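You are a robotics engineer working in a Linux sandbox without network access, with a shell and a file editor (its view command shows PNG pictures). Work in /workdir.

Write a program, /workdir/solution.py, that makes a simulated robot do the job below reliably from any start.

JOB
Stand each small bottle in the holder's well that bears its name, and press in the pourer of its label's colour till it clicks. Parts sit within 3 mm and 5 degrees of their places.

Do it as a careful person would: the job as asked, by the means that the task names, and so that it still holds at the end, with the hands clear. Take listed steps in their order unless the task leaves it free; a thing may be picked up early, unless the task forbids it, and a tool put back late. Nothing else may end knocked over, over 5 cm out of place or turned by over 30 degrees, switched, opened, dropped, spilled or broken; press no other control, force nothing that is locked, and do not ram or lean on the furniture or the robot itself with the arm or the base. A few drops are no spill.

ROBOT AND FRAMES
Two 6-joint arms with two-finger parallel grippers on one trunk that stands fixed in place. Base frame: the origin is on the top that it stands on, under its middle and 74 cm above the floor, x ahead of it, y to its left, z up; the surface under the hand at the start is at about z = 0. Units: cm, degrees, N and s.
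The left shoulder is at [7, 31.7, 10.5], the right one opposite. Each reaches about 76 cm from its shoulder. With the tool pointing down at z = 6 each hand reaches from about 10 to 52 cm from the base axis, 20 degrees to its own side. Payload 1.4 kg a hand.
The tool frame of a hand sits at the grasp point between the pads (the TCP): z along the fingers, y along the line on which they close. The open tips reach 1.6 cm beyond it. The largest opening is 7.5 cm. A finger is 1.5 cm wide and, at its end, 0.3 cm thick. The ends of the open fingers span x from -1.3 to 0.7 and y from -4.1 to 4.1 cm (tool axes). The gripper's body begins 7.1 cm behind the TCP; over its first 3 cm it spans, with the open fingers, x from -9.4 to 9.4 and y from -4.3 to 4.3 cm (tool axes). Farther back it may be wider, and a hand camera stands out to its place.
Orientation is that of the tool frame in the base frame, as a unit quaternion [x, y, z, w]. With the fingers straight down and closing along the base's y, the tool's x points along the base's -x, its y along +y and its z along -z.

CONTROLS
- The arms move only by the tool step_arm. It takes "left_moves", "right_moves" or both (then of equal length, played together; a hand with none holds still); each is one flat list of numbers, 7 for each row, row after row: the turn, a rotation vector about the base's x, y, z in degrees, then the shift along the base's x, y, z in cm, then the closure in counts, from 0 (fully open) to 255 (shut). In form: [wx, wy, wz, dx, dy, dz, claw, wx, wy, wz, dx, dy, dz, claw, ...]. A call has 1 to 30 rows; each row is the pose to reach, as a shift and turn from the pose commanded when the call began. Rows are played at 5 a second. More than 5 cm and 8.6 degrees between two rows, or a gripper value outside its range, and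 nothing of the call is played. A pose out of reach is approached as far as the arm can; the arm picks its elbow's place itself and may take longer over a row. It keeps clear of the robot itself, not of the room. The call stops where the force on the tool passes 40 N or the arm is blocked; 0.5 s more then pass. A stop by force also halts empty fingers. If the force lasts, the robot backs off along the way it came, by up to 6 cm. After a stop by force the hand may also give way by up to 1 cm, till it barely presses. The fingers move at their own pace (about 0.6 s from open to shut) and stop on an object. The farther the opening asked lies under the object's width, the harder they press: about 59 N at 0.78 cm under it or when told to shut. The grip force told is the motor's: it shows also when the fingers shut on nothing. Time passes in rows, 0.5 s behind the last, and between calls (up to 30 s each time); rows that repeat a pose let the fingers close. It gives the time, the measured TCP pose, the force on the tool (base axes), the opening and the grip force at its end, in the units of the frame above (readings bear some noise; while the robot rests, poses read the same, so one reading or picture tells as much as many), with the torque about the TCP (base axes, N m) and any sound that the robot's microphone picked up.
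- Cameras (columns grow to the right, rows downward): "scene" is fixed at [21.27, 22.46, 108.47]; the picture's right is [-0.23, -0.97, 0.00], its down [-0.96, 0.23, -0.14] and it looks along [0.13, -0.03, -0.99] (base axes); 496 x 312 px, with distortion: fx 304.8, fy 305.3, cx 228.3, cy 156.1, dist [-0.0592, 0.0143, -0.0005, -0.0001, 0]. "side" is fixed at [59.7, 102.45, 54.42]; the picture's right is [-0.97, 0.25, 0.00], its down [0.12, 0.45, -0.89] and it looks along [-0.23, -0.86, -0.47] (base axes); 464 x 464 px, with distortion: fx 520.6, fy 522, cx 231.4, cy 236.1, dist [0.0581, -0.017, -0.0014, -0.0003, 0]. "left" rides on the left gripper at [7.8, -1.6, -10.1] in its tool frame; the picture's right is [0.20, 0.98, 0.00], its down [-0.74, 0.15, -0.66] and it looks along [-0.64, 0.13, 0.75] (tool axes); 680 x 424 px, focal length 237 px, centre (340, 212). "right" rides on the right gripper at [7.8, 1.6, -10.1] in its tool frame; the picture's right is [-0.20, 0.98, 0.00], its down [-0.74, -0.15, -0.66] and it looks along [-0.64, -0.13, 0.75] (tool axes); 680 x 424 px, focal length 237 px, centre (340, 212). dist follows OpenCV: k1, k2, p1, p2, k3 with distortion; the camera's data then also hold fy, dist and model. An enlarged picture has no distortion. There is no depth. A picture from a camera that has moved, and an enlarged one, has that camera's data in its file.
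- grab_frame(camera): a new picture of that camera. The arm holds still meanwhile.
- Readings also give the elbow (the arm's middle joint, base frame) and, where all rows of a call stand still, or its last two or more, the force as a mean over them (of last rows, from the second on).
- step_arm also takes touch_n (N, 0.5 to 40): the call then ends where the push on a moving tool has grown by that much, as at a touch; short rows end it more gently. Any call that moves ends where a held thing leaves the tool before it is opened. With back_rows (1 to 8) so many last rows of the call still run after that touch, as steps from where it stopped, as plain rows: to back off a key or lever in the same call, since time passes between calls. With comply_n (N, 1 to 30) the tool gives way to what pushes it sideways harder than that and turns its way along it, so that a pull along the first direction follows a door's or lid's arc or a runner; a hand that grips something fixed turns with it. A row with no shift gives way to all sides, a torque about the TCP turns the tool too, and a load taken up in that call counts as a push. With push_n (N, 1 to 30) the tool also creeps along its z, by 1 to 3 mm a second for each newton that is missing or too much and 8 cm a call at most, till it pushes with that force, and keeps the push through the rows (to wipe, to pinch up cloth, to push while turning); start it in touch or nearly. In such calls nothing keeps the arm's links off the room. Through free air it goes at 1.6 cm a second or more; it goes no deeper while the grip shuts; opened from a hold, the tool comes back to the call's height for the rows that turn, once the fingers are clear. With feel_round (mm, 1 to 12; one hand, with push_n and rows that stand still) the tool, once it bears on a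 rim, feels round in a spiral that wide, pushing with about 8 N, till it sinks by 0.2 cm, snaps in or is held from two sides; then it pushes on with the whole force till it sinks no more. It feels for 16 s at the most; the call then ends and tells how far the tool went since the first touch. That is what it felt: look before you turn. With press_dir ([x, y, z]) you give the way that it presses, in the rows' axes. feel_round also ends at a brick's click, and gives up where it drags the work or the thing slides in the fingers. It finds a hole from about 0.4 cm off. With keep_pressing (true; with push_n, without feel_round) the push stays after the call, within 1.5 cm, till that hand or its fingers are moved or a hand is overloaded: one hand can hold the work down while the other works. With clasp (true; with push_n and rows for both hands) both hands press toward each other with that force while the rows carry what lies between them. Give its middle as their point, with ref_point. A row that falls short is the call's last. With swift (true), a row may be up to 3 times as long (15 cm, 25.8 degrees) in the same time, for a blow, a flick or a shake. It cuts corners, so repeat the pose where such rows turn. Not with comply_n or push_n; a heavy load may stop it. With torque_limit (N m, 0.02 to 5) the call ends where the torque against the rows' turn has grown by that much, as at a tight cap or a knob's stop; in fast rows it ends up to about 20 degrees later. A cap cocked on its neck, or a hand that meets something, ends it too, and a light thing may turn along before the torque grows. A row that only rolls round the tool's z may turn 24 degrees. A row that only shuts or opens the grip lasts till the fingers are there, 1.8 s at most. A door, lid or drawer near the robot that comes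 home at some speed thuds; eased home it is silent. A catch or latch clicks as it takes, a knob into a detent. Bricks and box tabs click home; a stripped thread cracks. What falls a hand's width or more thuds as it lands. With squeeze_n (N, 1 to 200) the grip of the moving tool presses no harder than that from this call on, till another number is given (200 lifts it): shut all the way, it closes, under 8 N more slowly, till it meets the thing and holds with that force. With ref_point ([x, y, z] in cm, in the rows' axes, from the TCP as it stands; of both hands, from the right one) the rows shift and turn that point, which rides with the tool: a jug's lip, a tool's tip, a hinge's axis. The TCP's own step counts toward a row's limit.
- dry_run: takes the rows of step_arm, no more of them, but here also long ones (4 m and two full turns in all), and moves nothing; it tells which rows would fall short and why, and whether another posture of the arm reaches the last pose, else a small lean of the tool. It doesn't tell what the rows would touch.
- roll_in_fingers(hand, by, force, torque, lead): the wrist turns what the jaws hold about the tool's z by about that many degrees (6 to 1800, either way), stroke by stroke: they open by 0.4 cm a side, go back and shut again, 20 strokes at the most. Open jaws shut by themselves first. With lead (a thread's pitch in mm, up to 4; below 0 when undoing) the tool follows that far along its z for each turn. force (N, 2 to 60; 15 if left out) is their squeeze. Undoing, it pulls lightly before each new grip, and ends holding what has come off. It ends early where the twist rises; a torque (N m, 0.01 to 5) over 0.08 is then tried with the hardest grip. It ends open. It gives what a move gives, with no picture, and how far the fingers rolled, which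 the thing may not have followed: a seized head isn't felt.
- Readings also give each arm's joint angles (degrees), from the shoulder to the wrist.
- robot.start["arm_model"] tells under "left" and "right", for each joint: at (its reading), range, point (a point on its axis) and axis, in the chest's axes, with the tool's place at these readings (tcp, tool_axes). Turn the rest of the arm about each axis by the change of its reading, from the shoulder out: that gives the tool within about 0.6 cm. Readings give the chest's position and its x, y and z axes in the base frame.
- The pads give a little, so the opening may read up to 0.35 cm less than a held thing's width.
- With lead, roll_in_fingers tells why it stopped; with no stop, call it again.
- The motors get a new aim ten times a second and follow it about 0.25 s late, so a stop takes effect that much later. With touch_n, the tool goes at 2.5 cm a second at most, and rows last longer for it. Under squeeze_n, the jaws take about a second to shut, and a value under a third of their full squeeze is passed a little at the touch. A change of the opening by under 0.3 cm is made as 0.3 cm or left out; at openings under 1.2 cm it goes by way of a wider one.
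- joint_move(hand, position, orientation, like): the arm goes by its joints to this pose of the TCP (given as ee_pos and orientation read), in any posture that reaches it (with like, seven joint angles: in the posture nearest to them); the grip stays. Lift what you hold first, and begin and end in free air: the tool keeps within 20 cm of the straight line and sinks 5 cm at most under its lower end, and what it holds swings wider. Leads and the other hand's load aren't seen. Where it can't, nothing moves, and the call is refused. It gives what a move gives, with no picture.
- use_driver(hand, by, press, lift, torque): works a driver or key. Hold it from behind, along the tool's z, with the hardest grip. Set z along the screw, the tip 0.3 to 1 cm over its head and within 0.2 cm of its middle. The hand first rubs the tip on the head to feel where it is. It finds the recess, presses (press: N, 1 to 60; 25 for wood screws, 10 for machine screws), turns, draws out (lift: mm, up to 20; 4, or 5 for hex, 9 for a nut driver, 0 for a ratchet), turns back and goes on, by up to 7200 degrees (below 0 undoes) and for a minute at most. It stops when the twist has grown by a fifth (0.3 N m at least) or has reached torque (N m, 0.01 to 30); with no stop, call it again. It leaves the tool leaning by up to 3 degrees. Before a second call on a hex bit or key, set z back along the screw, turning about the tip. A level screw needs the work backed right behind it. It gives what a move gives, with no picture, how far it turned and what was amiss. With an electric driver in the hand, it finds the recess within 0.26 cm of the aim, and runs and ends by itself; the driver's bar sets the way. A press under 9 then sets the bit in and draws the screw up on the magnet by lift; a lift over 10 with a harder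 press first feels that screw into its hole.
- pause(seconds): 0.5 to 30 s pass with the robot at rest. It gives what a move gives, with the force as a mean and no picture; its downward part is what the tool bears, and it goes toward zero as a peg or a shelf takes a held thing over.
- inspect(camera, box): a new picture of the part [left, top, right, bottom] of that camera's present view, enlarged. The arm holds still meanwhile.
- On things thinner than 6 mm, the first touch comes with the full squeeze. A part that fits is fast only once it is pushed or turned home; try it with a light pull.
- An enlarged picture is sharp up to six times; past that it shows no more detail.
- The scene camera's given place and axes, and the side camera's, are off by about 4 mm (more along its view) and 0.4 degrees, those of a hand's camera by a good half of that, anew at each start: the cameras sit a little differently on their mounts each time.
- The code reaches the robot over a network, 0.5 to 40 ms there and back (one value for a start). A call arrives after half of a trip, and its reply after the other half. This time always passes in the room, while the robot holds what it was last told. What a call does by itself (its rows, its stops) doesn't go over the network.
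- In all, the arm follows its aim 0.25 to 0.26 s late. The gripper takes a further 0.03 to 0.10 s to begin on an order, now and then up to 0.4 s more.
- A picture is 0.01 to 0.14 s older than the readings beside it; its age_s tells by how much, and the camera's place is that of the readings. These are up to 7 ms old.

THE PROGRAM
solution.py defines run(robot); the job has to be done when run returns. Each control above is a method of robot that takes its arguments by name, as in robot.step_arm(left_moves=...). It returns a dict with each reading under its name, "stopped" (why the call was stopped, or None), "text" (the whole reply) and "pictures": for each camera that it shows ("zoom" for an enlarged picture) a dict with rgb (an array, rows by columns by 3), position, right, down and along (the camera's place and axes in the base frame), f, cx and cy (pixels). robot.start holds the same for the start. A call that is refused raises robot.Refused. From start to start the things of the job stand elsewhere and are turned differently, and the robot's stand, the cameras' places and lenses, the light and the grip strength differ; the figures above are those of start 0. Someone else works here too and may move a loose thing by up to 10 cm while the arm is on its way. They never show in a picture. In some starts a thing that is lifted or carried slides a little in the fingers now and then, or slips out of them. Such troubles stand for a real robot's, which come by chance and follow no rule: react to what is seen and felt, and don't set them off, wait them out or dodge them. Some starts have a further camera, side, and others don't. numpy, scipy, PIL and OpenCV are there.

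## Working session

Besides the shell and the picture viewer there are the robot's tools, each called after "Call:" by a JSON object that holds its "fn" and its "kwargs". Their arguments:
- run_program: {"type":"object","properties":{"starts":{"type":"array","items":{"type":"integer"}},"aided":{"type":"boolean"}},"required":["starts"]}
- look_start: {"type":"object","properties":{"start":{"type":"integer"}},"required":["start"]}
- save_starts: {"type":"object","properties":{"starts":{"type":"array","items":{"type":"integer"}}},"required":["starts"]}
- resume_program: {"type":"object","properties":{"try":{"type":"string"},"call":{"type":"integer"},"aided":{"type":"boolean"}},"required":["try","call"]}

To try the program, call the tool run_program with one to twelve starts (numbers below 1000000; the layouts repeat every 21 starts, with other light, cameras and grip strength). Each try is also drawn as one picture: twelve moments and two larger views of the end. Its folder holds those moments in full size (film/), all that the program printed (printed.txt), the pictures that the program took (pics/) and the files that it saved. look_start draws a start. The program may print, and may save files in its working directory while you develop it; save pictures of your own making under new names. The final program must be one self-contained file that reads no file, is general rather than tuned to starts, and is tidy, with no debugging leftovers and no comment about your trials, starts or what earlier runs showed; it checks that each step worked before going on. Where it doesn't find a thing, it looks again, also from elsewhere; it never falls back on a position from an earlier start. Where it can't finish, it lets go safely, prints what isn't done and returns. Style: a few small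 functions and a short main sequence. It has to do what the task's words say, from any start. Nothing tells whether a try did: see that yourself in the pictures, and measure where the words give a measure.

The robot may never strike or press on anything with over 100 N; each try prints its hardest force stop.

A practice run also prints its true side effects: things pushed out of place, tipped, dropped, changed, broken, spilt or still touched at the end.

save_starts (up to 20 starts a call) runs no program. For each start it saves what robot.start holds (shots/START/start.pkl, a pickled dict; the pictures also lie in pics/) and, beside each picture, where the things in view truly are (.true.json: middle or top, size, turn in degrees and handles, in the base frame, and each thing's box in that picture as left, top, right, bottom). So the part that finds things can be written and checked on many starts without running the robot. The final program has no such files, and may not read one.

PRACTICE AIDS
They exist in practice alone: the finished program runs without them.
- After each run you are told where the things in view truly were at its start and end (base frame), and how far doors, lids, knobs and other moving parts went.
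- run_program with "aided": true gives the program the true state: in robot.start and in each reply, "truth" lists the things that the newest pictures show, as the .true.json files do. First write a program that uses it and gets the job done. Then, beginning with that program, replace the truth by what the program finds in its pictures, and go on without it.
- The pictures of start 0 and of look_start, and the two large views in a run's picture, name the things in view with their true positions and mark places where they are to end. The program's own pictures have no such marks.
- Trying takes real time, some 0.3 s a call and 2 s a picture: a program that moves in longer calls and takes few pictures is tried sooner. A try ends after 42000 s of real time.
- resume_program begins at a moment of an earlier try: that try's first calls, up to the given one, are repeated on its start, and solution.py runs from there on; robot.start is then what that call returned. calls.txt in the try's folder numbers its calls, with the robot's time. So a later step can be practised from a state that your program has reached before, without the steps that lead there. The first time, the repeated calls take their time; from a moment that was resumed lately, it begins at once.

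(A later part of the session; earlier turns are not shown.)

```bash
cd /workdir; cat src/f_*.py src/g_*.py
```

```text
TOUR = ((40, 22, 24, -80), (30, 22, 24, 0), (0, 22, 24, -40), (-30, 22, 24, 0),  # turn, reach, lean and roll
        (-60, 34, 15, 105), (-50, 22, 24, 105), (-20, 22, 24, 80), (10, 28, 24, 80))


class Bench:
    """The arm that does the work, and what is known of the things round it."""

    def __init__(self, robot):
        self.robot, self.overview = robot, View(robot.start["pictures"]["scene"])
        self.arm = self.holder = None
        self.fixed, self.loose, self.views, self.scene_error = [Thing("pole", pose())], {}, [], 0
        self.tries, self.misses = Counter(), Counter()  # of steps, and of grips
        self.patience = 20  # the setbacks that may yet come

    def around(self, *but):
        """All that is in the way."""
        return [t for t in (TABLE, *self.fixed, *self.loose.values()) if t not in but and t is not self.arm.load]

    def well(self, colour):
        """The pose of a bottle that stands in the well with its name."""
        return self.holder.pose @ pose((WELLS[self.holder.colour.index(colour)], 0, WELL_FLOOR))

    def full_wells(self):
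        """The bottles that are yet to stand in the wells, as they will."""
        return [Thing("bottle", self.well(c), c) for c in COLOURS if not self.placed(self.loose.get(("bottle", c)))]

    def in_well(self, thing, colours=COLOURS):
        return any(norm((thing.middle() - self.well(colour)[:3, 3])[:2]) < WELL_RADIUS for colour in colours)

    def placed(self, thing):
        """Whether a bottle stands in its well, or a pourer's cork is in its bottle."""
        if thing is None or thing is self.arm.load or thing.kind == "block":
            return False
        home = self.well(thing.colour) @ (SEAT if thing.kind == "pourer" else pose())
        x, y, z = (thing.pose - home)[:3, 3]
        return np.hypot(x, y) < 1 and abs(z) < 1.7 and tilt(thing.pose) < 25

    def clicked(self, pourer):
        return any(norm((spot - self.well(pourer.colour)[:3, 3])[:2]) < 4 for spot in self.arm.clicks)

    def from_above(self, point, radius):
        view = View(self.robot.inspect(camera="scene", box=box_round(self.overview, point, radius))["pictures"]["zoom"])
        view.pose = raised(view.pose, -self.scene_error)
        return view

    def seek_holder(self, arm=None):
        """Seek the holder from above, or from an arm's hand; tells whether it was found."""
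        if arm:
            views = hand_views(arm)
            self.holder = find_holder(views)
            look(arm, views, {self.holder: (9, 9, 0.01, 0.01, 0.01, 9)}, (0.7, 3), 2, 0.3)
        else:
            self.overview = View(self.robot.grab_frame(camera="scene")["pictures"]["scene"])
            self.holder = find_holder([self.overview])
            views = [self.from_above(apply(self.holder.pose, (x, -1, 3)), 9) for x in (-8, 8)]
        locate(views, self.holder, (2, 2, 1, 0.01, 0.01, 4), 1.5, 0.3)
        self.holder.colour = read_names(views, self.holder.pose)
        shares = locate(views, self.holder, (2, 2, 1, 0.01, 0.01, 4), 0.3, 0.12).max(0)
        return (shares[::3] > 0.4).sum() >= 2 and shares.sum() > (6.5 if arm else 4)

    def prepare(self):
        """Swing the arms aside, find the holder, learn the errors of the nearer arm and find the leaflet."""
        arms = [Arm(self.robot, hand) for hand in ("left", "right")]
        for arm in arms:
            here = arm.tool()[:3, 3]
            arm.glide(arm.tool(lookout(arm, heading_of(arm, here), norm((here - arm.base[:3, 3])[:2]), lean=28)), 3)
        for aside, seeker in ((45, None), (90, None), *itertools.product((0, -25, 25, -50), arms)):
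            for arm in arms:
                travel(arm, lookout(arm, -arm.side * (aside if seeker in (None, arm) else 45)), [CROWD, *self.fixed])
            if self.seek_holder(seeker):
                break
        else:
            raise Setback("the holder was not found")
        holder = self.holder
        self.scene_error, holder.pose[2, 3] = 0 if seeker else holder.pose[2, 3], 0
        self.arm, idle = sorted(arms, key=lambda arm: norm((arm.base - holder.pose)[:2, 3]))
        if seeker is idle:
            travel(idle, lookout(idle, -idle.side * 45), [CROWD, *self.fixed])
        self.fixed += [holder, Thing("arm", pose([*idle.base[:2, 3], 0], idle.q[0] * UP))]
        views = calibrate(self.arm, holder, [CROWD, *self.around()])
        self.fixed.append(find_leaflet([self.overview, *views], holder))

    def tour(self, shift, farther):
        """Views of the whole work area: from the hand all round, and from above while the arm is aside."""
        arm, things, views = self.arm, [CROWD, *self.around()], []
        heading = heading_of(arm, self.holder.pose[:3, 3]) + arm.side * shift
        for turn, reach, lean, roll in TOUR:
            goals = np.array([lookout(arm, heading + arm.side * share * turn, reach + more, 24, lean, arm.side * roll)
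                              for share in (1, 0.8, 0.6) for more in (farther, farther - 5, farther + 5, 0)])
            free = arm.clearance(goals, things, FULL_OPENING) > 2
            if free.any():
                travel(arm, goals[free.argmax()], things)
                views += hand_views(arm)
                look(arm, views[-1:], {self.holder: None}, (0.2, 0.4), 0.8, 0.25)
                arm.drift = np.eye(4)
            if turn in (40, -60):
                opposite = pose([*arm.base[:2, 3], 0], (heading - 31 * arm.side * np.sign(turn)) * UP)
                views += [self.from_above(apply(opposite, (r, 0, 0)), 19) for r in (22, 48)]
        return views

    def still_standing(self, colour):
        """Whether the latest views show a bottle upright in its well."""
        return fit_bottle(self.views, colour, self.well(colour), (0.3, 0.3, 0.01, 0.01, 0.01, 0.01))[1] > 2

    def survey(self, doubted=None):
        """Find all things anew that are not seen to be in place; look again from elsewhere while one is missing."""
        self.views, places = [], GRID[norm(GRID - self.arm.base[:3, 3], axis=-1) < 80]
        kept = {key: thing for key, thing in self.loose.items() if thing is not doubted and self.placed(thing)}
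        for shift, farther in ((0, 0), (15, 17), (-15, 10), (-45, 10), (40, 10)):
            self.views += self.tour(shift, farther)
            self.loose, kept = {}, {key: thing for key, thing in kept.items() if self.still_standing(thing.colour)}
            for kind, colour in [("block", None), *itertools.product(("bottle", "pourer"), COLOURS)]:
                thing, sureness = kept.get((kind, colour)), np.inf
                if not thing:
                    thing, sureness = SPOTTERS[kind](self.views, colour, places, self.around(TABLE))
                if sureness > 1:
                    self.loose[kind, colour] = thing
            if len(self.loose) == 9:
                break


# ---------------------------------------------------------------- taking and setting down

BACK = {"bottle": 8, "pourer": 6}  # how far the hand stands off before and after a hold
WEIGHT = {"bottle": 3, "pourer": 0.2}
PLAY = {"bottle": 0.1, "pourer": 0.08}  # how well a thing is lined up with its place
# A thing that stops farther than this from its home has caught on the rim. A cork that has entered the neck is
# left there, since pulling it back could lift the bottle.
SHORTFALL = {"bottle": 0.7, "pourer": 1.45}

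# A way to hold a thing: a round part's pose in the thing's frame and in the tool's, its width, a cost, and the
# margins that may be left between the part and an open finger.
Grip = namedtuple("Grip", "part held width cost margins", defaults=[(1.05,)])


def pourer_grips(part, depth, width, cost, rolls=(0, 180)):
    """At a roll of 0 the camera is on the cork's side."""
    return [Grip(part, pose(depth * UP) @ inv(leaning((0, 0, 0), 0, lean, roll)), width, cost + abs(lean - 70) / 40,
                 (1.1, 0.6, 0.3)) for roll in rolls for lean in (70, 30, 40, 50, 60, 80, 90, 100, 110, 120, 130)]


BOTTLE_GRIPS = [Grip(pose(height * UP), inv(leaning((0, 0, 0), 0, lean)), width, cost + abs(lean - 28) / 40)
                for height, width, cost in ((6.6, 5.4, 0), (11, 2.5, 2)) for lean in (28, 12, 20, 36, 44, 52, 60, 68)]
FALLEN_GRIPS = [Grip(pose(height * UP), pose(depth * UP) @ inv(leaning((0, 0, 0), 0, lean, roll)), width,
                     cost + abs(lean - 52) / 40, (1.05, 0.4))
                for height, depth, width, cost in ((5, 0, 5.4, 0), (6.6, 0, 5.4, 0.3), (6.6, 0.8, 5.4, 2),
                                                   (2.5, 0.6, 5.4, 2), (11, 0, 2.5, 6), (11, 1, 2.5, 7))
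                for roll in (180, 0) for lean in (52, 28, 36, 44, 60, 68, 80, 90, 105, 120, 132, 144, 152)]
SPOUT_ROOT, SPOUT_END = pose((0.25, 0, 5.2), (0, 16, 0)), pose((0.8, 0, 6.6), (0, 28, 0))
CORK_IN_SIGHT = pourer_grips(pose(COLLAR * UP), 0.6, 3, 0, [0]) + pourer_grips(pose(COLLAR * UP), 1.1, 3, 1, [0])
POURER_GRIPS = (CORK_IN_SIGHT + pourer_grips(pose(COLLAR * UP), 0.6, 3, 0, [180])
                + pourer_grips(pose(COLLAR * UP), 1.1, 3, 1, [180])
                + pourer_grips(pose(0.55 * UP), 0.4, 1.5, 1.7) + pourer_grips(pose(0.55 * UP), 1.0, 1.5, 2.5)
                + pourer_grips(SPOUT_ROOT, 0.4, 0.7, 3.2) + pourer_grips(SPOUT_ROOT, 0.9, 0.7, 4)
                + pourer_grips(SPOUT_END, 0.4, 0.6, 3.7) + pourer_grips(SPOUT_END, 1.0, 0.6, 4.5)
                + pourer_grips(SPOUT_END, 1.3, 0.6, 9))
ASTRIDE = [Grip(pose(6.1 * UP), pose((0, aside, 0)) @ inv(leaning((0, 0, 0), 0, lean, roll)), 1.2 + 2 * abs(aside),
                abs(lean - 10) / 5 + 4 * abs(aside), (1.7, 0.3))  # the tips are 1 cm over the collar
           for aside in (0, -0.55, 0.55) for lean in (4, 10, 16, 22, 28, 36) for roll in range(-90, 91, 30)]
Grasp = namedtuple("Grasp", "cost grip tool opening", defaults=(np.inf, None, None, None))


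def spun(T, angles=range(0, 360, 10)):
    """Poses of a round thing turned about its axis; at 0 its x points as far down as it can."""
    y = unit(np.cross(T[:3, 2], [0.02, 0, -1]))
    return pose(T[:3, 3], np.c_[np.cross(y, T[:3, 2]), y, T[:3, 2]]) @ np.array([pose(turn=a * UP) for a in angles])


def appraise(arm, tools, kind, opening, things):
    """A cost for each tool pose at which the hand is to take or leave a thing; infinite where it cannot."""
    ways = [tools @ pose(-back * UP) for back in (0, 1, 3, BACK[kind])] + [raised(tools, 2), raised(tools, 4)]
    qs = np.array([arm.solve(way) for way in ways])
    costs, able = np.full(len(tools), np.inf), (slack(qs) > -2).all(0) & (np.abs(qs - qs[0]).max((0, 2)) < 50)
    able[able] = arm.clearance(qs[0, able], [TABLE], opening) > 0.15
    if able.any():
        qs = qs[:, able]
        room = arm.clearance(qs.reshape(-1, 6), things, opening).reshape(len(ways), -1).min(0)
        strain = (2 * ramp(slack(qs[0]), 12, 0) + 4 * ramp(slack(qs).min(0), 6, -2)
                  + (qs[0, :, 4] / 50) ** 2 + (qs[0, :, 5] / 120) ** 2)
        costs[able] = np.where(room > -0.25, 1.5 * ramp(room, 2, 0) + 8 * ramp(room, 0.5, -0.25) + strain, np.inf)
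    return costs


def choose_grasp(arm, thing, grips, others, destinations=None, inertia=0):
    """The best way to take a thing so that it can be left at one of the destinations.

    inertia is the cost of turning the hand away from where it stands.
    """
    best = Grasp()
    for grip in sorted(grips, key=lambda grip: grip.cost):
        if grip.cost >= best.cost:
            break
        tools, margins = spun(thing.pose @ grip.part) @ inv(grip.held), grip.margins
        tools = tools[arm.clearance(arm.solve(tools), [thing], grip.width + 2 * margins[-1]) > 0.05]
        if not len(tools):
            continue
        costs = np.array([appraise(arm, tools, thing.kind, grip.width + 2 * margin, others) for margin in margins])
        costs = np.maximum(costs, costs[-1]) + 0.5 / np.array(margins)[:, None]  # they need room to shut, too
        costs += inertia * (np.degrees(Rotation.from_matrix((inv(arm.tool()) @ tools)[:, :3, :3]).magnitude()) > 15)
        margin, tool = np.unravel_index(costs.argmin(), costs.shape)
        cost, held = grip.cost + costs.min(), inv(tools[tool]) @ thing.pose
        if cost < best.cost and destinations is not None:
            cost += appraise(arm, destinations @ inv(held), thing.kind, grip.width + 2, others).min()
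        if cost < best.cost and all(arm.admits(tools[tool] @ pose(-back * UP)) for back in (0, BACK[thing.kind])):
            best = Grasp(cost, grip, tools[tool], grip.width + 2 * margins[margin])
    return best


def rest_on(holder, pourer, view):
    """A picture tells depth poorly: shift a pourer along the view, and tip it, till it is out of the wood."""
    points, radii = np.r_[SPOUT, [0.6 * UP]], np.r_[SPOUT_RADII[:, 0], 0.7]
    ray = unit(view.pose[:3, 3] - pourer.middle())

    def changed(x):
        return moved(pourer, np.r_[0.3 * x[0] * ray, 4 * np.cross(ray, x[1:])])

    def misses(x):
        return np.r_[x, 20 * np.minimum(distance(holder, apply(changed(x), points)) - radii, 0)]

    pourer.pose = changed(least_squares(misses, np.zeros(4)).x)


def refine(bench, thing, spread):
    """Correct a thing's pose, its neighbours' and the hand's by a look; gives the views and its outlines' shares."""
    arm, spreads = bench.arm, {bench.holder: None}
    for other in bench.loose.values():
        if distance(other, thing.middle()) < 6:
            spreads[other] = (0.1, 0.1, 0.03, 0.1, 0.1, 0.1) if bench.placed(other) else (0.3, 0.3, 0.03, 0.1, 0.1, 2)
    if thing.kind == "bottle":
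        spreads[thing] = (spread, spread, 0.03, 0.5, 0.5, 0.1 + spread * tilt(thing.pose) / 9)
    elif bench.placed(thing):
        spreads[thing] = (0.1, 0.1, 0.4, 3, 3, 0.1)
    elif thing.middle()[2] < 2:
        spreads[thing] = (spread, spread, 0.03, 0.5, 0.5, 10 * spread)
    else:
        spreads[thing] = (spread, spread, 0.15, 2, 2, 0.1 + tilt(thing.pose) / 10)
    views = hand_views(arm, (thing.middle(), spread + (6.5 if thing.kind == "bottle" else 4.5)))
    for view, corners, side in itertools.product(views, FINGER_SHADOWS, (-1, 1)):
        view.cover(apply(arm.tool(), (corners + [0, arm.opening / 2, 0]) * [1, side, 1]))
    heights = (0, -0.6, 0.6, -1.2, 1.2) if thing.kind == "bottle" else (0,)  # a label's far rim looks like its near one
    return views, look(arm, views, spreads, (0.25, 0.4), 1.5 * spread, heights=heights)[0][thing].max(0)


def fits_better(bench, views, pourer, rival):
    """Whether a rival fits the survey and these views clearly better; from close by, the spout tells the most."""
    poses = np.array([pourer.pose, rival.pose])
    return np.diff(pourer_match(views + bench.views, pourer.colour, poses) + 0.2 * spout_match(views, poses)) > 0.5


def sight(bench, thing, spread):
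    """Look at a thing from close by, and seek it round about if it does not fit; gives the views."""
    placed = bench.placed(thing)
    views, (body, end) = refine(bench, thing, spread)
    if not placed and (body < 0.35 or thing.kind == "pourer" and end < 0.7 and spread > 0.3):
        places = GRID[norm((GRID - thing.middle())[..., :2], axis=-1) < (12 if body < 0.35 else 2)]
        rival, sureness = SPOTTERS[thing.kind](views, thing.colour, places, bench.around(thing, TABLE))
        if sureness > 0.15 and (body < 0.35 or fits_better(bench, views, thing, rival)):
            thing.pose, thing.votes = rival.pose, 0
            views, (body, end) = refine(bench, thing, 0.5)
    if body < 0.35:
        raise Setback(f"the {thing} is not where it was")
    if thing.kind == "pourer":
        rest_on(bench.holder, thing, views[0])
    return views


def reach_for(bench, thing, grips, destinations=None):
    """Put the open fingers round a thing, looking at it again on the way; gives the grip."""
    arm, stand_off = bench.arm, pose(-BACK[thing.kind] * UP)
    for attempt in range(5):
        _, grip, tool, opening = choose_grasp(arm, thing, grips, bench.around(thing, TABLE), destinations, attempt)
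        if not grip:
            raise NoWay(f"there is no way to reach the {thing}")
        arm.grip(opening)
        miss = gap(arm.tool(), tool @ stand_off)
        if attempt and norm(miss[:3]) < 3 and norm(miss[3:]) < 16:
            break
        travel(arm, arm.solve(tool @ stand_off), bench.around())
        expected, views = thing.pose, sight(bench, thing, 0.7)
        if thing.kind == "pourer":
            turn_spout(views, thing)
        if attempt and norm(gap(expected, thing.pose) * [1, 1, 1, 0.04, 0.04, 0.04]) < 0.6:
            break
    else:
        raise Setback(f"the hand found no good stand at the {thing}")
    arm.glide(tool @ pose(-2.5 * UP), 1.2)
    arm.settle(tool @ pose(-2.5 * UP), 0.25, 2)
    sight(bench, thing, 0.3)
    planned, tool = tool, aligned(tool @ grip.held, thing.pose @ grip.part) @ inv(grip.held)
    if norm(gap(planned, tool) * [1, 1, 1, 0.1, 0.1, 0.1]) > 1.3:
        raise Setback(f"the {thing} has moved")
    tight = opening - grip.width < 2
    for back in (2.5, 1.7, 0.9, 0) if tight else (2.5, 0):
        arm.settle(tool @ pose(-back * UP), 0.1 if tight else 0.2, 4)
    if norm(gap(arm.tool(), tool)[:3]) > 1.5:
        raise Setback(f"the fingers did not get round the {thing}")
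    return grip


def take(bench, thing, grips, destinations):
    """Grip a thing and lift it."""
    arm = bench.arm
    grips = [grip._replace(cost=grip.cost + 1.5 * bench.misses[str(thing), grip.width]) for grip in grips]
    grip = reach_for(bench, thing, grips, destinations)
    arm.grip(0)
    if arm.opening < 0.2 or abs(arm.opening - grip.width) > 0.6:
        bench.misses[str(thing), grip.width] += 1
        raise Setback(f"the fingers missed the {thing}")
    thing.pose = inv(arm.tool()) @ thing.pose
    thing.pose[1, 3] -= (thing.pose @ grip.part)[1, 3]
    arm.load, arm.burden = thing, WEIGHT[thing.kind]
    arm.glide(raised(arm.tool(), 4), 1)
    if thing.kind == "bottle":
        watch(bench, None, 1.0)


def bring(bench, destinations, height, tolls=0):
    """Bring the load to hover over the best of the destinations, and give that one."""
    arm, load = bench.arm, bench.arm.load
    costs = appraise(arm, raised(destinations, 0.4) @ inv(load.pose), load.kind, arm.opening + 2, bench.around(TABLE))
    costs += tolls + norm((destinations - arm.held())[:, :2, 3], axis=1) / 40
    if not np.isfinite(costs.min()):
        raise Setback(f"the {load} cannot be brought to its place as it is held")
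    goal = raised(destinations[costs.argmin()], height) @ inv(load.pose)
    if load.kind == "bottle" and tilt(arm.held()) < 30:
        carry(arm, goal, bench.around())
    else:
        travel(arm, arm.solve(goal), bench.around())
    return destinations[costs.argmin()]


def watch(bench, host, reach):
    """See how the load lies in the fingers, and where it is to go in; tells whether both were seen."""
    arm, load, before = bench.arm, bench.arm.load, bench.arm.load.pose
    doubt = 0.1 if host and host.kind == "bottle" else 0.3  # a level view tells depth worse than the joints do
    spreads = {bench.holder: None, load: doubt * np.array([1, 0.25, 1, 4, 6, 4])}
    if host:
        spreads.setdefault(host, (0.05, 0.05, 0.02, 0.2, 0.2, 0.01))
    views = hand_views(arm, (apply(arm.held(), 5 * UP), 7) if load.kind == "bottle" else (apply(arm.held(), -UP), 5.5))
    shares = look(arm, views, spreads, (doubt, 2 * doubt), reach)[0]
    if load.kind == "bottle" and shares[load].max(0).sum() < 1:
        (slid, sureness), ends = spot_held(views, load.colour, arm.tool(), before), np.outer((0, MOUTH), UP)
        if sureness > 1.5 and norm(apply(slid.pose, ends) - apply(arm.held(), ends), axis=1).max() > 1:
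            load.pose = inv(arm.tool()) @ slid.pose
            raise Setback(f"the {load} has slid in the fingers")
    if shares[load].max() < 0.3:
        load.pose = before
    return min(shares[thing].max() for thing in (load, host or load)) >= 0.3


def line_up(bench, host, hover, within):
    """Hold the load at a pose in the host's frame, as the camera shows it; gives that pose in the base frame."""
    arm = bench.arm
    for attempt in range(6):
        if not watch(bench, host, 0.4 if attempt else 1.0) and not watch(bench, host, 1.5):
            raise Setback(f"the {arm.load} or its place is not seen")
        goal = aligned(arm.held(), host.pose @ hover)
        miss = gap(arm.held(), goal)
        if attempt and norm(miss * [1, 1, 0.3, 0.04, 0.04, 0]) < within * (1 + attempt / 4):
            break
        if norm(miss[:3]) > 0.7:
            arm.glide(goal @ inv(arm.load.pose), 1)
        arm.settle(goal, 0.7 * within, 4)
    return goal


def lower(arm, start, depth, forces=()):
    """Lower the load from the pose start till it bears on something, and urge it on; gives how far it went."""
    for down in np.arange(0.4, depth + 1.3, 0.4):
        arm.settle(raised(start, -down), 0, 1, 0)
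        gone = (start - arm.held())[2, 3]
        if gone > depth or down - gone > 0.6:
            break
    for force in forces:
        if gone < depth - 0.3:
            arm.bear(arm.solve(raised(start, -gone - 0.1) @ inv(arm.load.pose)), force)
            gone = (start - arm.held())[2, 3]
    return gone


def feed(bench, host, home, depth):
    """Lower the load by depth into its home in the host, and let go of it if it has got there.

    The camera is least sure along its view, so that is where the hand feels for the opening.
    """
    arm, load = bench.arm, bench.arm.load
    along = unit(apply(inv(host.pose) @ arm.tool(), arm.lens[:3, 3]) - home[:3, 3]) * [-1, -1, 0]
    for offset in (-0.05, 0.25, -0.35, 0.55, -0.65):
        start = line_up(bench, host, pose(depth * UP + offset * unit(along)) @ home, PLAY[load.kind])
        if lower(arm, start, depth - 0.1, (3, 5, 6, 6)) > depth - SHORTFALL[load.kind]:
            arm.bear(arm.q, 0)
            watch(bench, host, 0.6)
            x, y, z = (arm.held() - host.pose @ home)[:3, 3]
            if np.hypot(x, y) < 0.9 and z < SHORTFALL[load.kind]:
                return let_go(bench, raised(host.pose @ home, z if load.kind == "pourer" else 0))
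        arm.burden = WEIGHT[load.kind]
        arm.glide(raised(start, 0.3) @ inv(load.pose), 0.5)
    raise Setback(f"the {load} did not go in")


def let_go(bench, place):
    """Open the fingers, draw the hand back and see that the load stays at its place."""
    arm, load = bench.arm, bench.arm.load
    arm.bear(arm.q, 0)
    load.pose, arm.load = aligned(arm.held(), place), None
    arm.grip(min(arm.opening + 2.2, FULL_OPENING))
    arm.glide(arm.tool() @ pose(-BACK[load.kind] * UP))
    sight(bench, load, 0.5)


def free_places(bench, thing, lying):
    """Poses in which a thing can be left on the table, and what it will cost to take it from there."""
    arm, others = bench.arm, bench.around(thing, TABLE) + bench.full_wells()
    rest, grip, yaws, size = {("pourer", True): (LYING["pourer"], CORK_IN_SIGHT[0], (-85, 0, 85), 4.5),
                              ("bottle", True): (LYING["bottle"], FALLEN_GRIPS[0], (-100, 180, 100), 8),
                              ("bottle", False): (pose(), BOTTLE_GRIPS[0], (-85, 0, 85), 4.5)}[thing.kind, lying]
    spots = apply(bench.holder.pose, cuboid(range(-39, 40, 3), range(-21, 16, 3), [0]))
    ahead = unit((spots - arm.base[:3, 3])[:, :2]) @ unit((bench.holder.pose - arm.base)[:2, 3])
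    spots = spots[(ahead > 0.35) & (norm(spots, axis=1) > 19) & (norm((spots - arm.base[:3, 3])[:, :2], axis=1) > 20)]
    room, here = room_at(spots + UP, others) - size, (arm.held() if arm.load else thing.pose)[:3, 3]
    poses = np.array([pose(spot, (heading_of(arm, spot) + yaw) * UP) @ rest for spot in spots for yaw in yaws])
    costs = appraise(arm, poses @ grip.part @ inv(grip.held), thing.kind, grip.width + 2.2, others).reshape(-1, 3)
    costs += np.where(room > 0, 5 * ramp(room, 5.5, 0) + norm(spots - here, axis=1) / 40, np.inf)[:, None]
    best = [3 * spot + way for way in range(3) for spot in np.argsort(costs[:, way])[:6] if costs[spot, way] < np.inf]
    if not best:
        raise NoWay("there is no free place on the table")
    return np.concatenate([spun(T, range(0, 360, 15)) for T in poses[best]]), np.repeat(costs.ravel()[best], 24)
```

```bash
cd /workdir; cat src/h_*.py; cat exp/dev.py exp/trace.py exp/caught2.py; ls runs/078_start274 runs/078_start274/pics | head -60
```

```text
# ---------------------------------------------------------------- the job

def set_aside(bench, thing, lying=False):
    """Leave a thing at a free place on the table; a bottle upright, unless it is to lie."""
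    arm, (places, costs) = bench.arm, free_places(bench, thing, lying or thing.kind == "pourer")
    if not arm.load:
        grips = POURER_GRIPS if thing.kind == "pourer" else FALLEN_GRIPS if fallen(thing) else BOTTLE_GRIPS
        take(bench, thing, grips, places)
    drops = (0, 0.8, 1.6)
    place = bring(bench, np.concatenate([raised(places, drop) for drop in drops]), 3,
                  np.concatenate([costs + 6 * drop for drop in drops]))
    watch(bench, None, 1.0)
    start = aligned(arm.held(), raised(place, 1))
    arm.glide(start @ inv(thing.pose), 1)
    lower(arm, start, 0.8)
    thing.votes = 0
    let_go(bench, raised(place, places[0, 2, 3] - place[2, 3]))


def turn_round(bench, bottle):
    """Lay a fallen bottle with its mouth toward the arm, which can then stand it up."""
    set_aside(bench, bottle, lying=True)


def stand(bench, bottle):
    """Stand a bottle in the well that bears its name."""
    well = bench.well(bottle.colour)
    take(bench, bottle, BOTTLE_GRIPS, spun(well))
    bring(bench, spun(well), 4)
    feed(bench, bench.holder, inv(bench.holder.pose) @ well, HOLDER_TOP - WELL_FLOOR + 0.6)


def insert(bench, pourer):
    """Put a pourer's cork into its bottle."""
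    bottle = bench.loose["bottle", pourer.colour]
    bottle.pose = bench.well(bottle.colour)
    take(bench, pourer, CORK_IN_SIGHT, spun(bottle.pose @ SEAT))
    bring(bench, spun(bottle.pose @ SEAT), CORK + 2)
    feed(bench, bottle, SEAT, CORK + 0.4)


def press(bench, pourer):
    """Press on a pourer's collar, on both sides of its spout, a little harder each time till it clicks."""
    arm, seat = bench.arm, bench.loose["bottle", pourer.colour].pose @ SEAT
    grip = reach_for(bench, pourer, ASTRIDE)
    arm.grip(grip.width + 0.2)
    touch = pose(apply(seat, 5.1 * UP), arm.tool()[:3, :3]) @ pose(-grip.held[:3, 3])
    arm.glide(touch, 0.5)
    q = arm.solve(raised(touch, -0.2))
    for force in range(6, 43, 4):
        arm.bear(q, force)
        if bench.clicked(pourer):
            break
    arm.bear(q, 0)
    pourer.pose = aligned(pourer.pose, seat)
    arm.glide(raised(touch, 1))
    arm.grip(grip.width + 2 * grip.margins[0])
    arm.glide(arm.tool() @ pose(-5 * UP))
    if not bench.clicked(pourer):
        raise Setback(f"the {pourer} did not click")
    sight(bench, pourer, 0.4)
    pourer.pose = aligned(pourer.pose, seat)


def awkward(bench, pourer):
    """Whether a pourer is in a well, or is much better set aside than taken straight to its bottle."""
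    arm, others, seats = bench.arm, bench.around(pourer, TABLE), spun(bench.well(pourer.colour) @ SEAT)
    if bench.in_well(pourer):
        return True
    straight = choose_grasp(arm, pourer, CORK_IN_SIGHT, others + bench.full_wells(), seats).cost
    return (straight > 5 + 3 * bench.tries[set_aside, str(pourer)]
            and straight >= choose_grasp(arm, pourer, POURER_GRIPS, others).cost + 4)


def open_steps(bench):
    """The steps that are worth trying now, the most fitting first."""
    parts = [thing for thing in bench.loose.values() if thing.kind != "block"]
    astray = [thing for thing in parts if not bench.placed(thing)]
    for thing in astray:
        if awkward(bench, thing) if thing.kind == "pourer" else bench.in_well(thing):
            yield set_aside, thing
    for thing in parts:
        ready = thing.kind == "pourer" and bench.placed(bench.loose.get(("bottle", thing.colour)))
        if thing not in astray:
            if ready and not bench.clicked(thing):
                yield press, thing
            continue
        if fallen(thing):
            yield from ((set_aside, thing), (turn_round, thing))
        elif thing.kind == "bottle" and not any(bench.in_well(other, [thing.colour]) for other in astray):
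            yield stand, thing
        if ready:
            yield insert, thing
        for other in sorted(astray, key=lambda other: distance(other, thing.middle()))[1:]:
            if distance(other, thing.middle()) < 8:
                yield set_aside, other


def back_out(bench):
    """Leave what is still held at a free place, or at least on what is under it, and draw the open hand back."""
    arm = bench.arm
    if arm.load and arm.opening > 0.2 and "left the tool" not in str(arm.reply["stopped"]):
        with suppress(Setback):
            arm.glide(raised(arm.tool(), 2.5), 1)
        for lying in (False, False, True):
            with suppress(Setback):
                if arm.load:
                    return set_aside(bench, arm.load, lying and tilt(arm.held()) > 45)
        with suppress(Setback):
            if arm.load and arm.opening > 0.2:
                lower(arm, arm.held(), 20)
    if arm.load:
        arm.load.pose, arm.load = arm.held(), None
    with suppress(Setback):
        arm.bear(arm.q, 0)
    with suppress(Setback):
        arm.grip(min(arm.opening + 3.5, FULL_OPENING))
    for _ in range(2):
        with suppress(Setback):
            arm.glide(arm.tool() @ pose(-3 * UP))


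def recover(bench, doubted):
    """After a setback: get the hand empty and clear, and look at everything anew."""
    for _ in range(3):
        back_out(bench)
        with suppress(Setback):
            return bench.survey(doubted)
    raise Setback("the hand cannot get clear to look round")


def advance(bench):
    """Do the first open step that can be done; tells whether there was one."""
    for step, thing in open_steps(bench):
        if bench.tries[step, str(thing)] < 5:
            try:
                step(bench, thing)
            except NoWay:
                continue
            except Setback as setback:
                print(f"Setback: {setback}.")
                bench.patience -= 1
                recover(bench, thing)
            bench.tries[step, str(thing)] += 1
            return True
    return False


def undone(bench):
    """What is still missing from the job."""
    for colour in COLOURS:
        bottle, pourer = (bench.loose.get((kind, colour)) for kind in ("bottle", "pourer"))
        if not bench.placed(bottle):
            yield f"the {colour} bottle is not in its well"
        if not (bench.placed(pourer) and bench.clicked(pourer)):
            yield f"the {colour} pourer has not clicked into its bottle"


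def work(bench):
    """Look round and do what can be done, three times at most; then raise the hand."""
    for _ in range(3):
        bench.tries.clear()
        bench.survey()
        while bench.patience and advance(bench):
            pass
        if not (bench.patience and any(undone(bench))):
            break
    travel(bench.arm, lookout(bench.arm, heading_of(bench.arm, bench.holder.pose[:3, 3])), bench.around())


def run(robot):
    bench = Bench(robot)
    try:
        bench.prepare()
        work(bench)
    except Setback as setback:
        print(f"Stopped: {setback}.")
    for lack in undone(bench):
        print(f"Not done: {lack}.")
# ---- dev helpers
import time, pickle, os
np.set_printoptions(precision=2,suppress=True,linewidth=170)
NAMES=dict(zip(('spiced','peach','basil','cacao'),COLOURS))
COUNT=[0]
def overlay(view,things,arm=None,k=1):
    im=cv2.resize(((view.rgb[...,::-1]/255)**.75*255).astype(np.uint8),None,fx=k,fy=k)
    for t in things:
        T=arm.tool()@t.pose if arm is not None and t is arm.load else t.pose
        for X,_,form,_ in outlines(t):
            L=apply(inv(view.pose)@T,X)
            if L[:,2].min()<1: continue
            h=view.pixels(L);A,B,_=borders(L,h,form);h=(h+.5)*k-.5
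            for a,b in zip(h[A],h[B]):
                if np.abs(a).max()<5000 and np.abs(b).max()<5000:
                    for u in np.arange(0,1,6/max(norm(b-a),6)): cv2.circle(im,tuple(np.rint(a+u*(b-a)).astype(int)),0,(0,255,255),-1)
    return im
def dump(tag,views,things,arm=None):
    for i,v in enumerate(views):
        cv2.imwrite(f'd{COUNT[0]:03d}_{tag}_{i}.jpg',overlay(v,things,arm))
    COUNT[0]+=1
def true_things(reply):
    out={}
    for t in reply['truth']:
        n=t['name'].split()
        if n[-1]=='bottle': out['bottle',NAMES[n[0]]]=t
        elif n[-1]=='pourer': out['pourer',n[0]]=t
        else: out[n[-1],None]=t
    return out
def tell(arm,tag):
    r=arm.reply
    extra={k:v for k,v in r.items() if not k.startswith(('left_','right_','chest')) and k not in('text','pictures','truth','t','stopped') and 'allow' not in k}
    print(f'{tag:14s} t={r["t"]} tool',arm.tool()[:3,3],'aim-q',arm.aim-arm.q,'F',arm.force,'open',arm.opening,extra or '')
class Counting:
    def __init__(s,r): s.r=r;s.n=0;s.pics=0;s.truth=None;s.seen=[];s.start=r.start;s.Refused=r.Refused;s.log=[]
    def __getattr__(s,k):
        f=getattr(s.r,k)
        def g(**kw):
            s.n+=1;s.pics+=k in('grab_frame','inspect');rep=f(**kw)
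            if 'truth' in rep: s.truth=rep['truth'];s.seen=list({t['name']:t for t in s.seen+rep['truth']}.values())
            return rep
        return g
def save(bench,tag):
    r=bench.robot;bench.robot=bench.arm.robot=None;o=bench.overview;bench.overview=freeze([o])[0];rep=bench.arm.reply;bench.arm.reply={k:v for k,v in rep.items() if k!='pictures'}
    plain=lambda t:(t.kind,t.pose,t.colour)
    d=dict(arm={k:v for k,v in bench.arm.__dict__.items() if k!='load'},load=bench.arm.load and (bench.arm.load.kind,bench.arm.load.colour),fixed=[plain(t) for t in bench.fixed],loose={k:plain(t) for k,t in bench.loose.items()},
       rest={k:v for k,v in bench.__dict__.items() if k not in('arm','fixed','loose','holder','top','views','tries')})
    pickle.dump(d,open(f'state{r.n}.pkl','wb'));bench.robot=bench.arm.robot=r;bench.overview=o
    globals().get('log',print)('saved',r.n,tag)
def restore(robot,f):
    d=pickle.load(open(f,'rb')) if isinstance(f,str) else pickle.loads(f);b=Bench.__new__(Bench);b.__dict__.update(d['rest']);b.robot=robot;b.views=[];b.__dict__.setdefault('misses',Counter());b.tries=Counter();b.__dict__.setdefault('patience',20)
    v=View.__new__(View);v.__dict__.update(b.overview);v.clear=np.ones(v.rgb.shape[:2],np.uint8);b.overview=v
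    b.arm=Arm.__new__(Arm);b.arm.__dict__.update(d['arm']);b.arm.robot=robot
    if robot is None: b.arm.admits=lambda tool:True
    b.fixed=[Thing(*t) for t in d['fixed']];b.holder=[t for t in b.fixed if t.kind=='holder'][0];b.loose={k:Thing(*t) for k,t in d['loose'].items()};b.arm.load=d['load'] and b.loose[d['load']]
    return b
def freeze(views):
    return [dict(v.__dict__,blurred={},clear=None) for v in views]
LOG=open('log.txt','w');LOOKS=open('looks.pkl','wb')
def log(*a): print(*a,file=LOG,flush=True)
_look=look
def look(arm,views,spreads,*a,**k):
    import sys;fr=sys._getframe(1);bench=fr.f_locals.get('bench')
    if len(views)>1:
        pickle.dump(dict(id=COUNT[0],by=fr.f_code.co_name,pics=arm.robot.pics,tool=arm.tool(),lens=arm.lens,q=arm.q,opening=arm.opening,views=[{k:v for k,v in w.__dict__.items() if k not in('rgb','blurred','clear')} for w in views],
           things=[(t.kind,t.pose,t.colour,spreads[t],t is arm.load) for t in spreads],args=a,truth=arm.robot.truth),LOOKS);LOOKS.flush()
    d0=arm.tool();p0={t:t.pose for t in spreads};sh,cov=_look(arm,views,spreads,*a,**k)
    log(f' look d{COUNT[0]:03d} hand',gap(d0,arm.tool()),*[f'| {t.kind[0]}{t.colour[0] if t.kind in("bottle","pourer") else ""} {sh[t].max(0)[:3] if t.kind!="holder" else sh[t].sum().round(1)} {gap(p0[t],t.pose) if spreads[t] is not None and spreads[t][3]>.15 else ""}' for t in spreads])
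    if len(views)>1: dump('look',views[-1:],list(spreads),arm)
    else: COUNT[0]+=1
    return sh,cov
_play=Arm.play
def play(arm,aims,**k):
    try: _play(arm,aims,**k)
    finally:
        r=arm.reply;extra={k:v for k,v in r.items() if not k.startswith(('left_','right_','chest')) and k not in('text','pictures','truth','t') and v and 'allow' not in k}
        log(f'{arm.robot.n} t={r["t"]} n{len(aims)} held',arm.held()[:3,3],'aim-q',arm.aim-arm.q,'F',arm.force,'op',arm.opening,extra or '')
Arm.play=play
def traced(f,keep=False):
    def g(*a,**k):
        t=time.time();log('>>',f.__name__,*[x for x in a if isinstance(x,Thing)])
        if keep: save(a[0],f.__name__)
        try: r=f(*a,**k)
        except Setback as e: log('!!',f.__name__,e);raise
        log('<<',f.__name__,f'{time.time()-t:.1f}s',r if np.isscalar(r) else (r.width,r.cost) if isinstance(r,Grip) else '');return r
    g.__name__=f.__name__
    return g
for n_ in ('reach_for','take','bring','line_up','lower','feed','let_go','calibrate'): globals()[n_]=traced(globals()[n_])
for n_ in ('set_aside','turn_round','stand','insert','press','back_out'): globals()[n_]=traced(globals()[n_],True)
_tour=Bench.tour
def tour(b,*a):
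    vs=_tour(b,*a)
    pickle.dump(dict(id=COUNT[0],by='tour',pics=b.robot.pics,views=[{k:v for k,v in w.__dict__.items() if k not in('rgb','blurred','clear')} for w in vs],fixed=[(t.kind,t.pose,t.colour) for t in b.fixed],base=b.arm.base,truth=b.robot.seen),LOOKS);LOOKS.flush();b.robot.seen=[]
    return vs
Bench.tour=tour
_survey=Bench.survey
def survey(b,*a):
    t=time.time();_survey(b,*a);log(f'== survey {time.time()-t:.0f}s',*[f'| {x} {x.middle().round(1)} {tilt(x.pose):.0f}' for x in b.loose.values()])
Bench.survey=survey
_run=run
def run(robot):
    t=time.time();robot=Counting(robot)
    try:
        if 'STATE' in globals():
            b=restore(robot,STATE);robot.n=RESUME;globals().get('resumed',work)(b)
        else: _run(robot)
    except Exception as e:
        import traceback;log(traceback.format_exc());print('CRASH',repr(e))
    finally: log(f'== end {time.time()-t:.0f}s {robot.n} calls')

def resumed(b):
    arm=b.arm;r=b.robot.pause(seconds=0.5)
    arm.read(r);log('at',arm.tool()[:3,3],arm.force)
    r=b.robot.joint_move(hand='right',position=r['right_ee_pos'],orientation=r['right_orientation'])
    arm.read(r);arm.aim=arm.q.copy();arm.claw=255;arm.drift=np.eye(4);log('at',arm.tool()[:3,3],arm.force)
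    b.loose={('bottle',c):Thing('bottle',b.well(c),c) for c in COLOURS}
    for c in COLOURS[:3]: b.loose['pourer',c]=Thing('pourer',b.well(c)@SEAT,c);arm.clicks.append(b.well(c)[:3,3])
    host=b.loose['bottle','red'];T=arm.tool()
    p=b.loose['pourer','red']=Thing('pourer',inv(T)@pose(apply(T,0.6*UP)-COLLAR*UP),'red');arm.load=p
    for k in range(3): watch(b,host,1.0)
    log('off',(arm.held()-host.pose@SEAT)[:3,3],tilt(arm.held()))
    depth=CORK+0.4;start=arm.held().copy();start[2,3]=(host.pose@SEAT)[2,3]+depth
    along=unit(apply(inv(host.pose)@arm.tool(),arm.lens[:3,3])-SEAT[:3,3])*[-1,-1,0]
    for f in (3,5,6,6):
        gone=(start-arm.held())[2,3];arm.bear(arm.solve(raised(start,-gone-0.1)@inv(p.pose)),f)
    log('before sway',(start-arm.held())[2,3],'ahead',host.pose[:3,:3]@unit(along))
    def truth():
        b.robot.grab_frame(camera='right');t=true_things({'truth':b.robot.truth})
        log('TRUE',*[{k:v for k,v in t[key].items() if k not in('box','name','size')} for key in (('bottle','red'),('pourer','red')) if key in t])
    truth();ahead=host.pose[:3,:3]@unit(along);across=np.cross(UP,ahead)
    for sh in (-.3*ahead,-.6*ahead,-.9*ahead,.4*across,-.4*across,.4*ahead):
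        gone=(start-arm.held())[2,3]
        if gone>1.7: break
        arm.settle(pose(sh)@raised(start,-gone-0.1),0.1,3,0);truth()
    log('after sway',(start-arm.held())[2,3])
runs/078_start274:
calls.txt
d000_look_0.jpg
d001_look_0.jpg
d002_look_0.jpg
film
film.png
log.txt
looks.pkl
pics
printed.txt
solution.py

runs/078_start274/pics:
741_right.json
741_right.png
742_zoom.json
742_zoom.png
743_right.json
743_right.png
744_zoom.json
744_zoom.png
745_right.json
745_right.png
746_zoom.json
746_zoom.png
751_right.json
751_right.png
755_right.json
755_right.png
759_right.json
759_right.png
763_right.json
763_right.png
767_right.json
767_right.png
771_right.json
771_right.png
775_right.json
775_right.png
```

```bash
cd /workdir; cat runs/078_start274/log.txt | cut -c1-330; sed -n 630,700p runs/075_start274/calls.txt | cut -c1-150; ls runs/075_start274/pics | grep png | tail -70 | tr '\n' ' '
```

```text
at [ 49.14 -25.33  14.91] [0.24 0.5  6.19]
at [ 49.21 -25.29  15.07] [-0.4  0.2  1.7]
 look d000 hand [-0.13 -0.    0.06  0.05 -0.01 -0.02] | h 0.0  | pr [0.61 0.36] [ 0.13 -0.01  0.06  0.01 -0.05 -0.04] | br [0.91 0.98] [ 0.02 -0.   -0.   -0.05  0.08  0.  ]
 look d001 hand [-0.   -0.    0.    0.03 -0.03 -0.01] | h 0.0  | pr [0.6  0.43] [ 0.01 -0.04 -0.02  0.12 -0.   -0.31] | br [0.92 0.98] [-0.   -0.   -0.   -0.03  0.03  0.  ]
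 look d002 hand [-0.    0.    0.    0.   -0.03 -0.02] | h 0.0  | pr [0.6 0.4] [-0.01 -0.02  0.01  0.06 -0.04 -0.17] | br [0.92 0.95] [-0.   -0.   -0.   -0.    0.03  0.  ]
off [0.81 0.07 1.24] 0.5184908088857347
28 t=958.2 n4 held [ 49.59 -25.31  11.95] aim-q [ 0.01  1.17  1.05  3.14 -0.08  0.04] F [-0.28  0.05  4.27] op 2.9 
29 t=959.6 n4 held [ 49.58 -25.32  11.88] aim-q [ 0.06  1.76  1.82  5.29 -0.25  0.02] F [-1.95  0.41  5.92] op 2.9 
30 t=960.7 n3 held [ 49.56 -25.27  11.85] aim-q [-0.05  2.13  2.26  6.22 -0.19  0.01] F [-1.47  0.05  7.11] op 2.9 
31 t=961.9 n3 held [ 49.56 -25.28  11.84] aim-q [-0.04  2.16  2.24  6.26 -0.19  0.01] F [-1.19  0.08  7.68] op 2.9 
before sway 1.358148814022524 ahead [ 1.   0.1 -0. ]
TRUE {'centre': [49.0, -25.6, 6.9], 'yaw': 143.0, 'tilt': 0, 'foot_top_z': [1.0, 12.9]} {'centre': [50.4, -25.3, 15.8], 'yaw': 0.0, 'tilt': 22, 'foot_top_z': [11.4, 20.1]}
33 t=964.1 n8 held [ 49.5  -25.19  11.83] aim-q [-0.15  1.48  2.15  8.55 -0.2   0.01] F [-0.2 -0.4  7.3] op 2.9 
34 t=966.0 n7 held [ 49.5  -25.27  11.83] aim-q [-0.06  1.5   2.14  8.29 -0.2   1.38] F [-0.5  0.1  6.6] op 2.9 
35 t=968.0 n7 held [ 49.49 -25.22  11.83] aim-q [-0.13  1.51  2.13  8.26 -0.19  1.38] F [-0.7 -0.4  7.1] op 2.9 
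TRUE {'centre': [49.0, -25.6, 6.9], 'yaw': 143.0, 'tilt': 0, 'foot_top_z': [1.0, 12.8]} {'centre': [50.3, -25.3, 15.8], 'yaw': 1.0, 'tilt': 23, 'foot_top_z': [11.4, 20.1]}
37 t=970.0 n7 held [ 49.44 -25.31  11.84] aim-q [-0.01  1.08  2.1   9.28 -0.28  1.19] F [2.5 0.4 5.4] op 2.9 
38 t=972.1 n8 held [ 49.43 -25.23  11.84] aim-q [-0.11  1.09  2.09  9.19 -0.18 -0.84] F [3.  0.3 5.7] op 2.9 
39 t=974.2 n8 held [ 49.43 -25.32  11.84] aim-q [-0.02  1.09  2.12  9.12 -0.18  1.28] F [2.5 1.1 4.9] op 2.9 
TRUE {'centre': [49.0, -25.6, 6.9], 'yaw': 143.0, 'tilt': 0, 'foot_top_z': [1.0, 12.8]} {'centre': [50.3, -25.3, 15.8], 'yaw': 1.0, 'tilt': 23, 'foot_top_z': [11.4, 20.1]}
41 t=976.4 n8 held [ 49.19 -25.37  11.83] aim-q [-0.    0.84  3.27  9.72 -0.37  0.48] F [4.2 0.7 6.3] op 2.88 
42 t=978.4 n7 held [ 49.1  -25.32  11.82] aim-q [-0.03  1.19  2.86  9.77 -0.38 -1.17] F [3.4 0.2 6.8] op 2.88 
43 t=980.3 n7 held [ 49.1  -25.28  11.83] aim-q [-0.08  1.11  2.78  9.25 -0.3  -0.97] F [2.1 0.5 7.4] op 2.88 
TRUE {'centre': [48.8, -25.6, 7.0], 'yaw': 143.0, 'tilt': 2, 'foot_top_z': [1.0, 13.0]} {'centre': [49.9, -25.3, 15.8], 'yaw': 1.0, 'tilt': 22, 'foot_top_z': [11.5, 20.2]}
45 t=982.7 n9 held [ 49.49 -25.09  11.79] aim-q [-0.02  2.7   2.35  6.52  1.54 -0.67] F [-1.1 -0.5  8. ] op 2.88 
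46 t=984.7 n7 held [ 49.62 -24.96  11.81] aim-q [-0.02  2.4   2.33  6.4   1.17 -0.67] F [-1.4 -0.9  7.4] op 2.88 
47 t=986.6 n7 held [ 49.7  -25.01  11.87] aim-q [ 0.17  2.33  2.2   6.98  1.06 -1.29] F [-1.3 -0.5  6.8] op 2.88 
TRUE {'centre': [49.1, -25.5, 7.0], 'yaw': 143.0, 'tilt': 2, 'foot_top_z': [1.0, 13.0]} {'centre': [50.4, -25.2, 15.8], 'yaw': 1.0, 'tilt': 20, 'foot_top_z': [11.5, 20.2]}
49 t=989.0 n9 held [ 49.75 -25.28  11.82] aim-q [ 0.17  2.27  2.21  8.4  -1.79 -0.49] F [-1.   0.1  6.9] op 2.88 
50 t=991.2 n8 held [ 49.74 -25.23  11.79] aim-q [-0.06  2.26  2.22  8.27 -1.54  1.36] F [-1.1 -0.2  7.3] op 2.88 
51 t=993.1 n7 held [ 49.75 -25.34  11.83] aim-q [ 0.01  1.49  2.21  8.48 -2.14  1.26] F [ 0.3 -0.1  6.4] op 2.88 
TRUE {'centre': [49.1, -25.6, 7.0], 'yaw': 143.0, 'tilt': 2, 'foot_top_z': [1.0, 13.0]} {'centre': [50.4, -25.3, 15.8], 'yaw': 0.0, 'tilt': 20, 'foot_top_z': [11.5, 20.2]}
53 t=995.3 n8 held [ 49.92 -25.11  11.85] aim-q [-0.05  2.68  2.16  6.11  0.49  0.76] F [-2.9  0.1  8.2] op 2.88 
54 t=997.3 n7 held [ 49.98 -25.16  11.86] aim-q [ 0.1   2.55  2.12  6.37 -0.09  0.73] F [-2.3 -0.6  7.5] op 2.88 
55 t=999.4 n8 held [ 49.98 -25.15  11.83] aim-q [ 0.05  2.45  2.08  6.44 -1.08 -1.09] F [-2.7 -0.1  6.9] op 2.88 
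TRUE {'centre': [49.2, -25.5, 7.0], 'yaw': 143.0, 'tilt': 3, 'foot_top_z': [0.9, 13.1]} {'centre': [50.6, -25.1, 15.9], 'yaw': 1.0, 'tilt': 20, 'foot_top_z': [11.5, 20.2]}
after sway 1.3720610849028319
== end 64s 56 calls
630 875.0 s step_arm
631 876.2 s step_arm
632 877.5 s step_arm
633 878.7 s step_arm
634 879.8 s step_arm
635 884.2 s step_arm
636 884.2 s grab_frame
637 884.2 s inspect
638 886.5 s step_arm
639 888.4 s step_arm
640 890.4 s step_arm
641 892.3 s step_arm
642 892.4 s grab_frame
643 892.4 s inspect
644 894.5 s step_arm
645 896.4 s step_arm
646 898.7 s step_arm
647 900.7 s step_arm
648 902.0 s step_arm
649 903.4 s step_arm
650 904.5 s step_arm
651 905.7 s step_arm
652 910.2 s step_arm
653 910.3 s grab_frame
654 910.3 s inspect
655 912.0 s step_arm
656 913.9 s step_arm
657 914.0 s grab_frame
658 914.0 s inspect
659 916.3 s step_arm
660 918.3 s step_arm
661 920.2 s step_arm
662 921.4 s step_arm
663 922.7 s step_arm
664 923.8 s step_arm
665 925.0 s step_arm
666 929.3 s step_arm
667 929.4 s grab_frame
668 929.4 s inspect
669 931.1 s step_arm
670 933.1 s step_arm
671 935.0 s step_arm
672 937.0 s step_arm
673 939.0 s step_arm
674 939.0 s grab_frame
675 939.1 s inspect
676 941.2 s step_arm
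677 943.1 s step_arm
678 945.5 s step_arm
679 947.6 s step_arm
680 949.6 s step_arm
681 950.7 s step_arm
682 952.0 s step_arm
683 953.2 s step_arm
684 954.3 s step_arm
685 956.1 s step_arm
686 956.1 s grab_frame
687 956.2 s inspect
688 957.5 s step_arm
689 959.2 s step_arm
690 961.3 s step_arm
691 961.4 s grab_frame
692 961.4 s inspect
693 963.4 s step_arm
694 966.6 s step_arm
695 966.6 s grab_frame
696 966.6 s inspect
697 968.5 s step_arm
698 971.0 s step_arm
699 971.0 s grab_frame
700 971.1 s inspect
742_right.png 743_zoom.png 746_right.png 747_zoom.png 750_right.png 751_zoom.png 753_right.png 754_zoom.png 761_right.png 762_zoom.png 763_zoom.png 765_right.png 767_right.png 769_right.png 771_right.png 772_zoom.png 773_zoom.png 775_right.png 777_right.png 779_right.png 781_right.png 782_zoom.png 783_zoom.png 785_right.png 787_right.png 789_right.png 791_right.png 792_zoom.png 793_zoom.png 795_right.png 797_right.png 800_right.png 803_right.png 804_zoom.png 807_right.png 808_zoom.png 828_right.png 829_zoom.png 830_zoom.png 832_right.png 835_right.png 837_right.png 839_right.png 840_zoom.png 841_zoom.png 843_right.png 845_right.png 847_right.png 851_right.png 852_zoom.png 857_right.png 858_zoom.png 873_right.png 874_zoom.png 875_zoom.png 877_right.png 879_right.png 881_right.png 883_right.png 884_zoom.png 885_zoom.png 887_right.png 889_right.png 891_right.png 894_right.png 895_zoom.png 900_right.png 901_zoom.png 919_right.png 920_zoom.png 
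```

View /workdir/runs/078_start274/d002_look_0.jpg

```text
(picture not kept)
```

```bash
cd /workdir; ls runs/075_start274/pics | grep zoom.png | sed -n 60,140p | tr '\n' ' '; echo; grep -n "inspect" runs/075_start274/calls.txt | awk -F: '$1>560 && $1<720' | tr '\n' ';'; cat runs/075_start274/printed.txt; tail -8 runs/078_start274/calls.txt
```

```text
416_zoom.png 422_zoom.png 428_zoom.png 437_zoom.png 444_zoom.png 456_zoom.png 461_zoom.png 469_zoom.png 474_zoom.png 490_zoom.png 502_zoom.png 510_zoom.png 518_zoom.png 523_zoom.png 534_zoom.png 539_zoom.png 544_zoom.png 549_zoom.png 562_zoom.png 566_zoom.png 571_zoom.png 580_zoom.png 586_zoom.png 591_zoom.png 603_zoom.png 608_zoom.png 612_zoom.png 618_zoom.png 637_zoom.png 641_zoom.png 643_zoom.png 647_zoom.png 651_zoom.png 655_zoom.png 664_zoom.png 670_zoom.png 676_zoom.png 687_zoom.png 693_zoom.png 704_zoom.png 708_zoom.png 718_zoom.png 726_zoom.png 738_zoom.png 743_zoom.png 747_zoom.png 751_zoom.png 754_zoom.png 762_zoom.png 763_zoom.png 772_zoom.png 773_zoom.png 782_zoom.png 783_zoom.png 792_zoom.png 793_zoom.png 804_zoom.png 808_zoom.png 829_zoom.png 830_zoom.png 840_zoom.png 841_zoom.png 852_zoom.png 858_zoom.png 874_zoom.png 875_zoom.png 884_zoom.png 885_zoom.png 895_zoom.png 901_zoom.png 920_zoom.png 
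561:561 773.0 s inspect;565:565 778.3 s inspect;571:571 786.2 s inspect;589:589 813.7 s inspect;593:593 820.5 s inspect;595:595 820.8 s inspect;599:599 825.0 s inspect;603:603 829.1 s inspect;607:607 834.0 s inspect;615:615 852.7 s inspect;621:621 860.9 s inspect;627:627 868.9 s inspect;637:637 884.2 s inspect;643:643 892.4 s inspect;654:654 910.3 s inspect;658:658 914.0 s inspect;668:668 929.4 s inspect;675:675 939.1 s inspect;687:687 956.2 s inspect;692:692 961.4 s inspect;696:696 966.6 s inspect;700:700 971.1 s inspect;703:703 973.7 s inspect;710:710 983.6 s inspect;711:711 983.7 s inspect;Setback: the red pourer has moved.
Setback: the arm was stopped: stopped in row 3 (right hand): the arm was blocked (hand on something outside); the commanded pose is now the measured one.
Setback: the fingers did not get round the red pourer.
714 989.0 s step_arm
715 991.2 s step_arm
716 993.1 s step_arm
717 993.2 s grab_frame
718 995.3 s step_arm
719 997.3 s step_arm
720 999.4 s step_arm
721 999.5 s grab_frame
```

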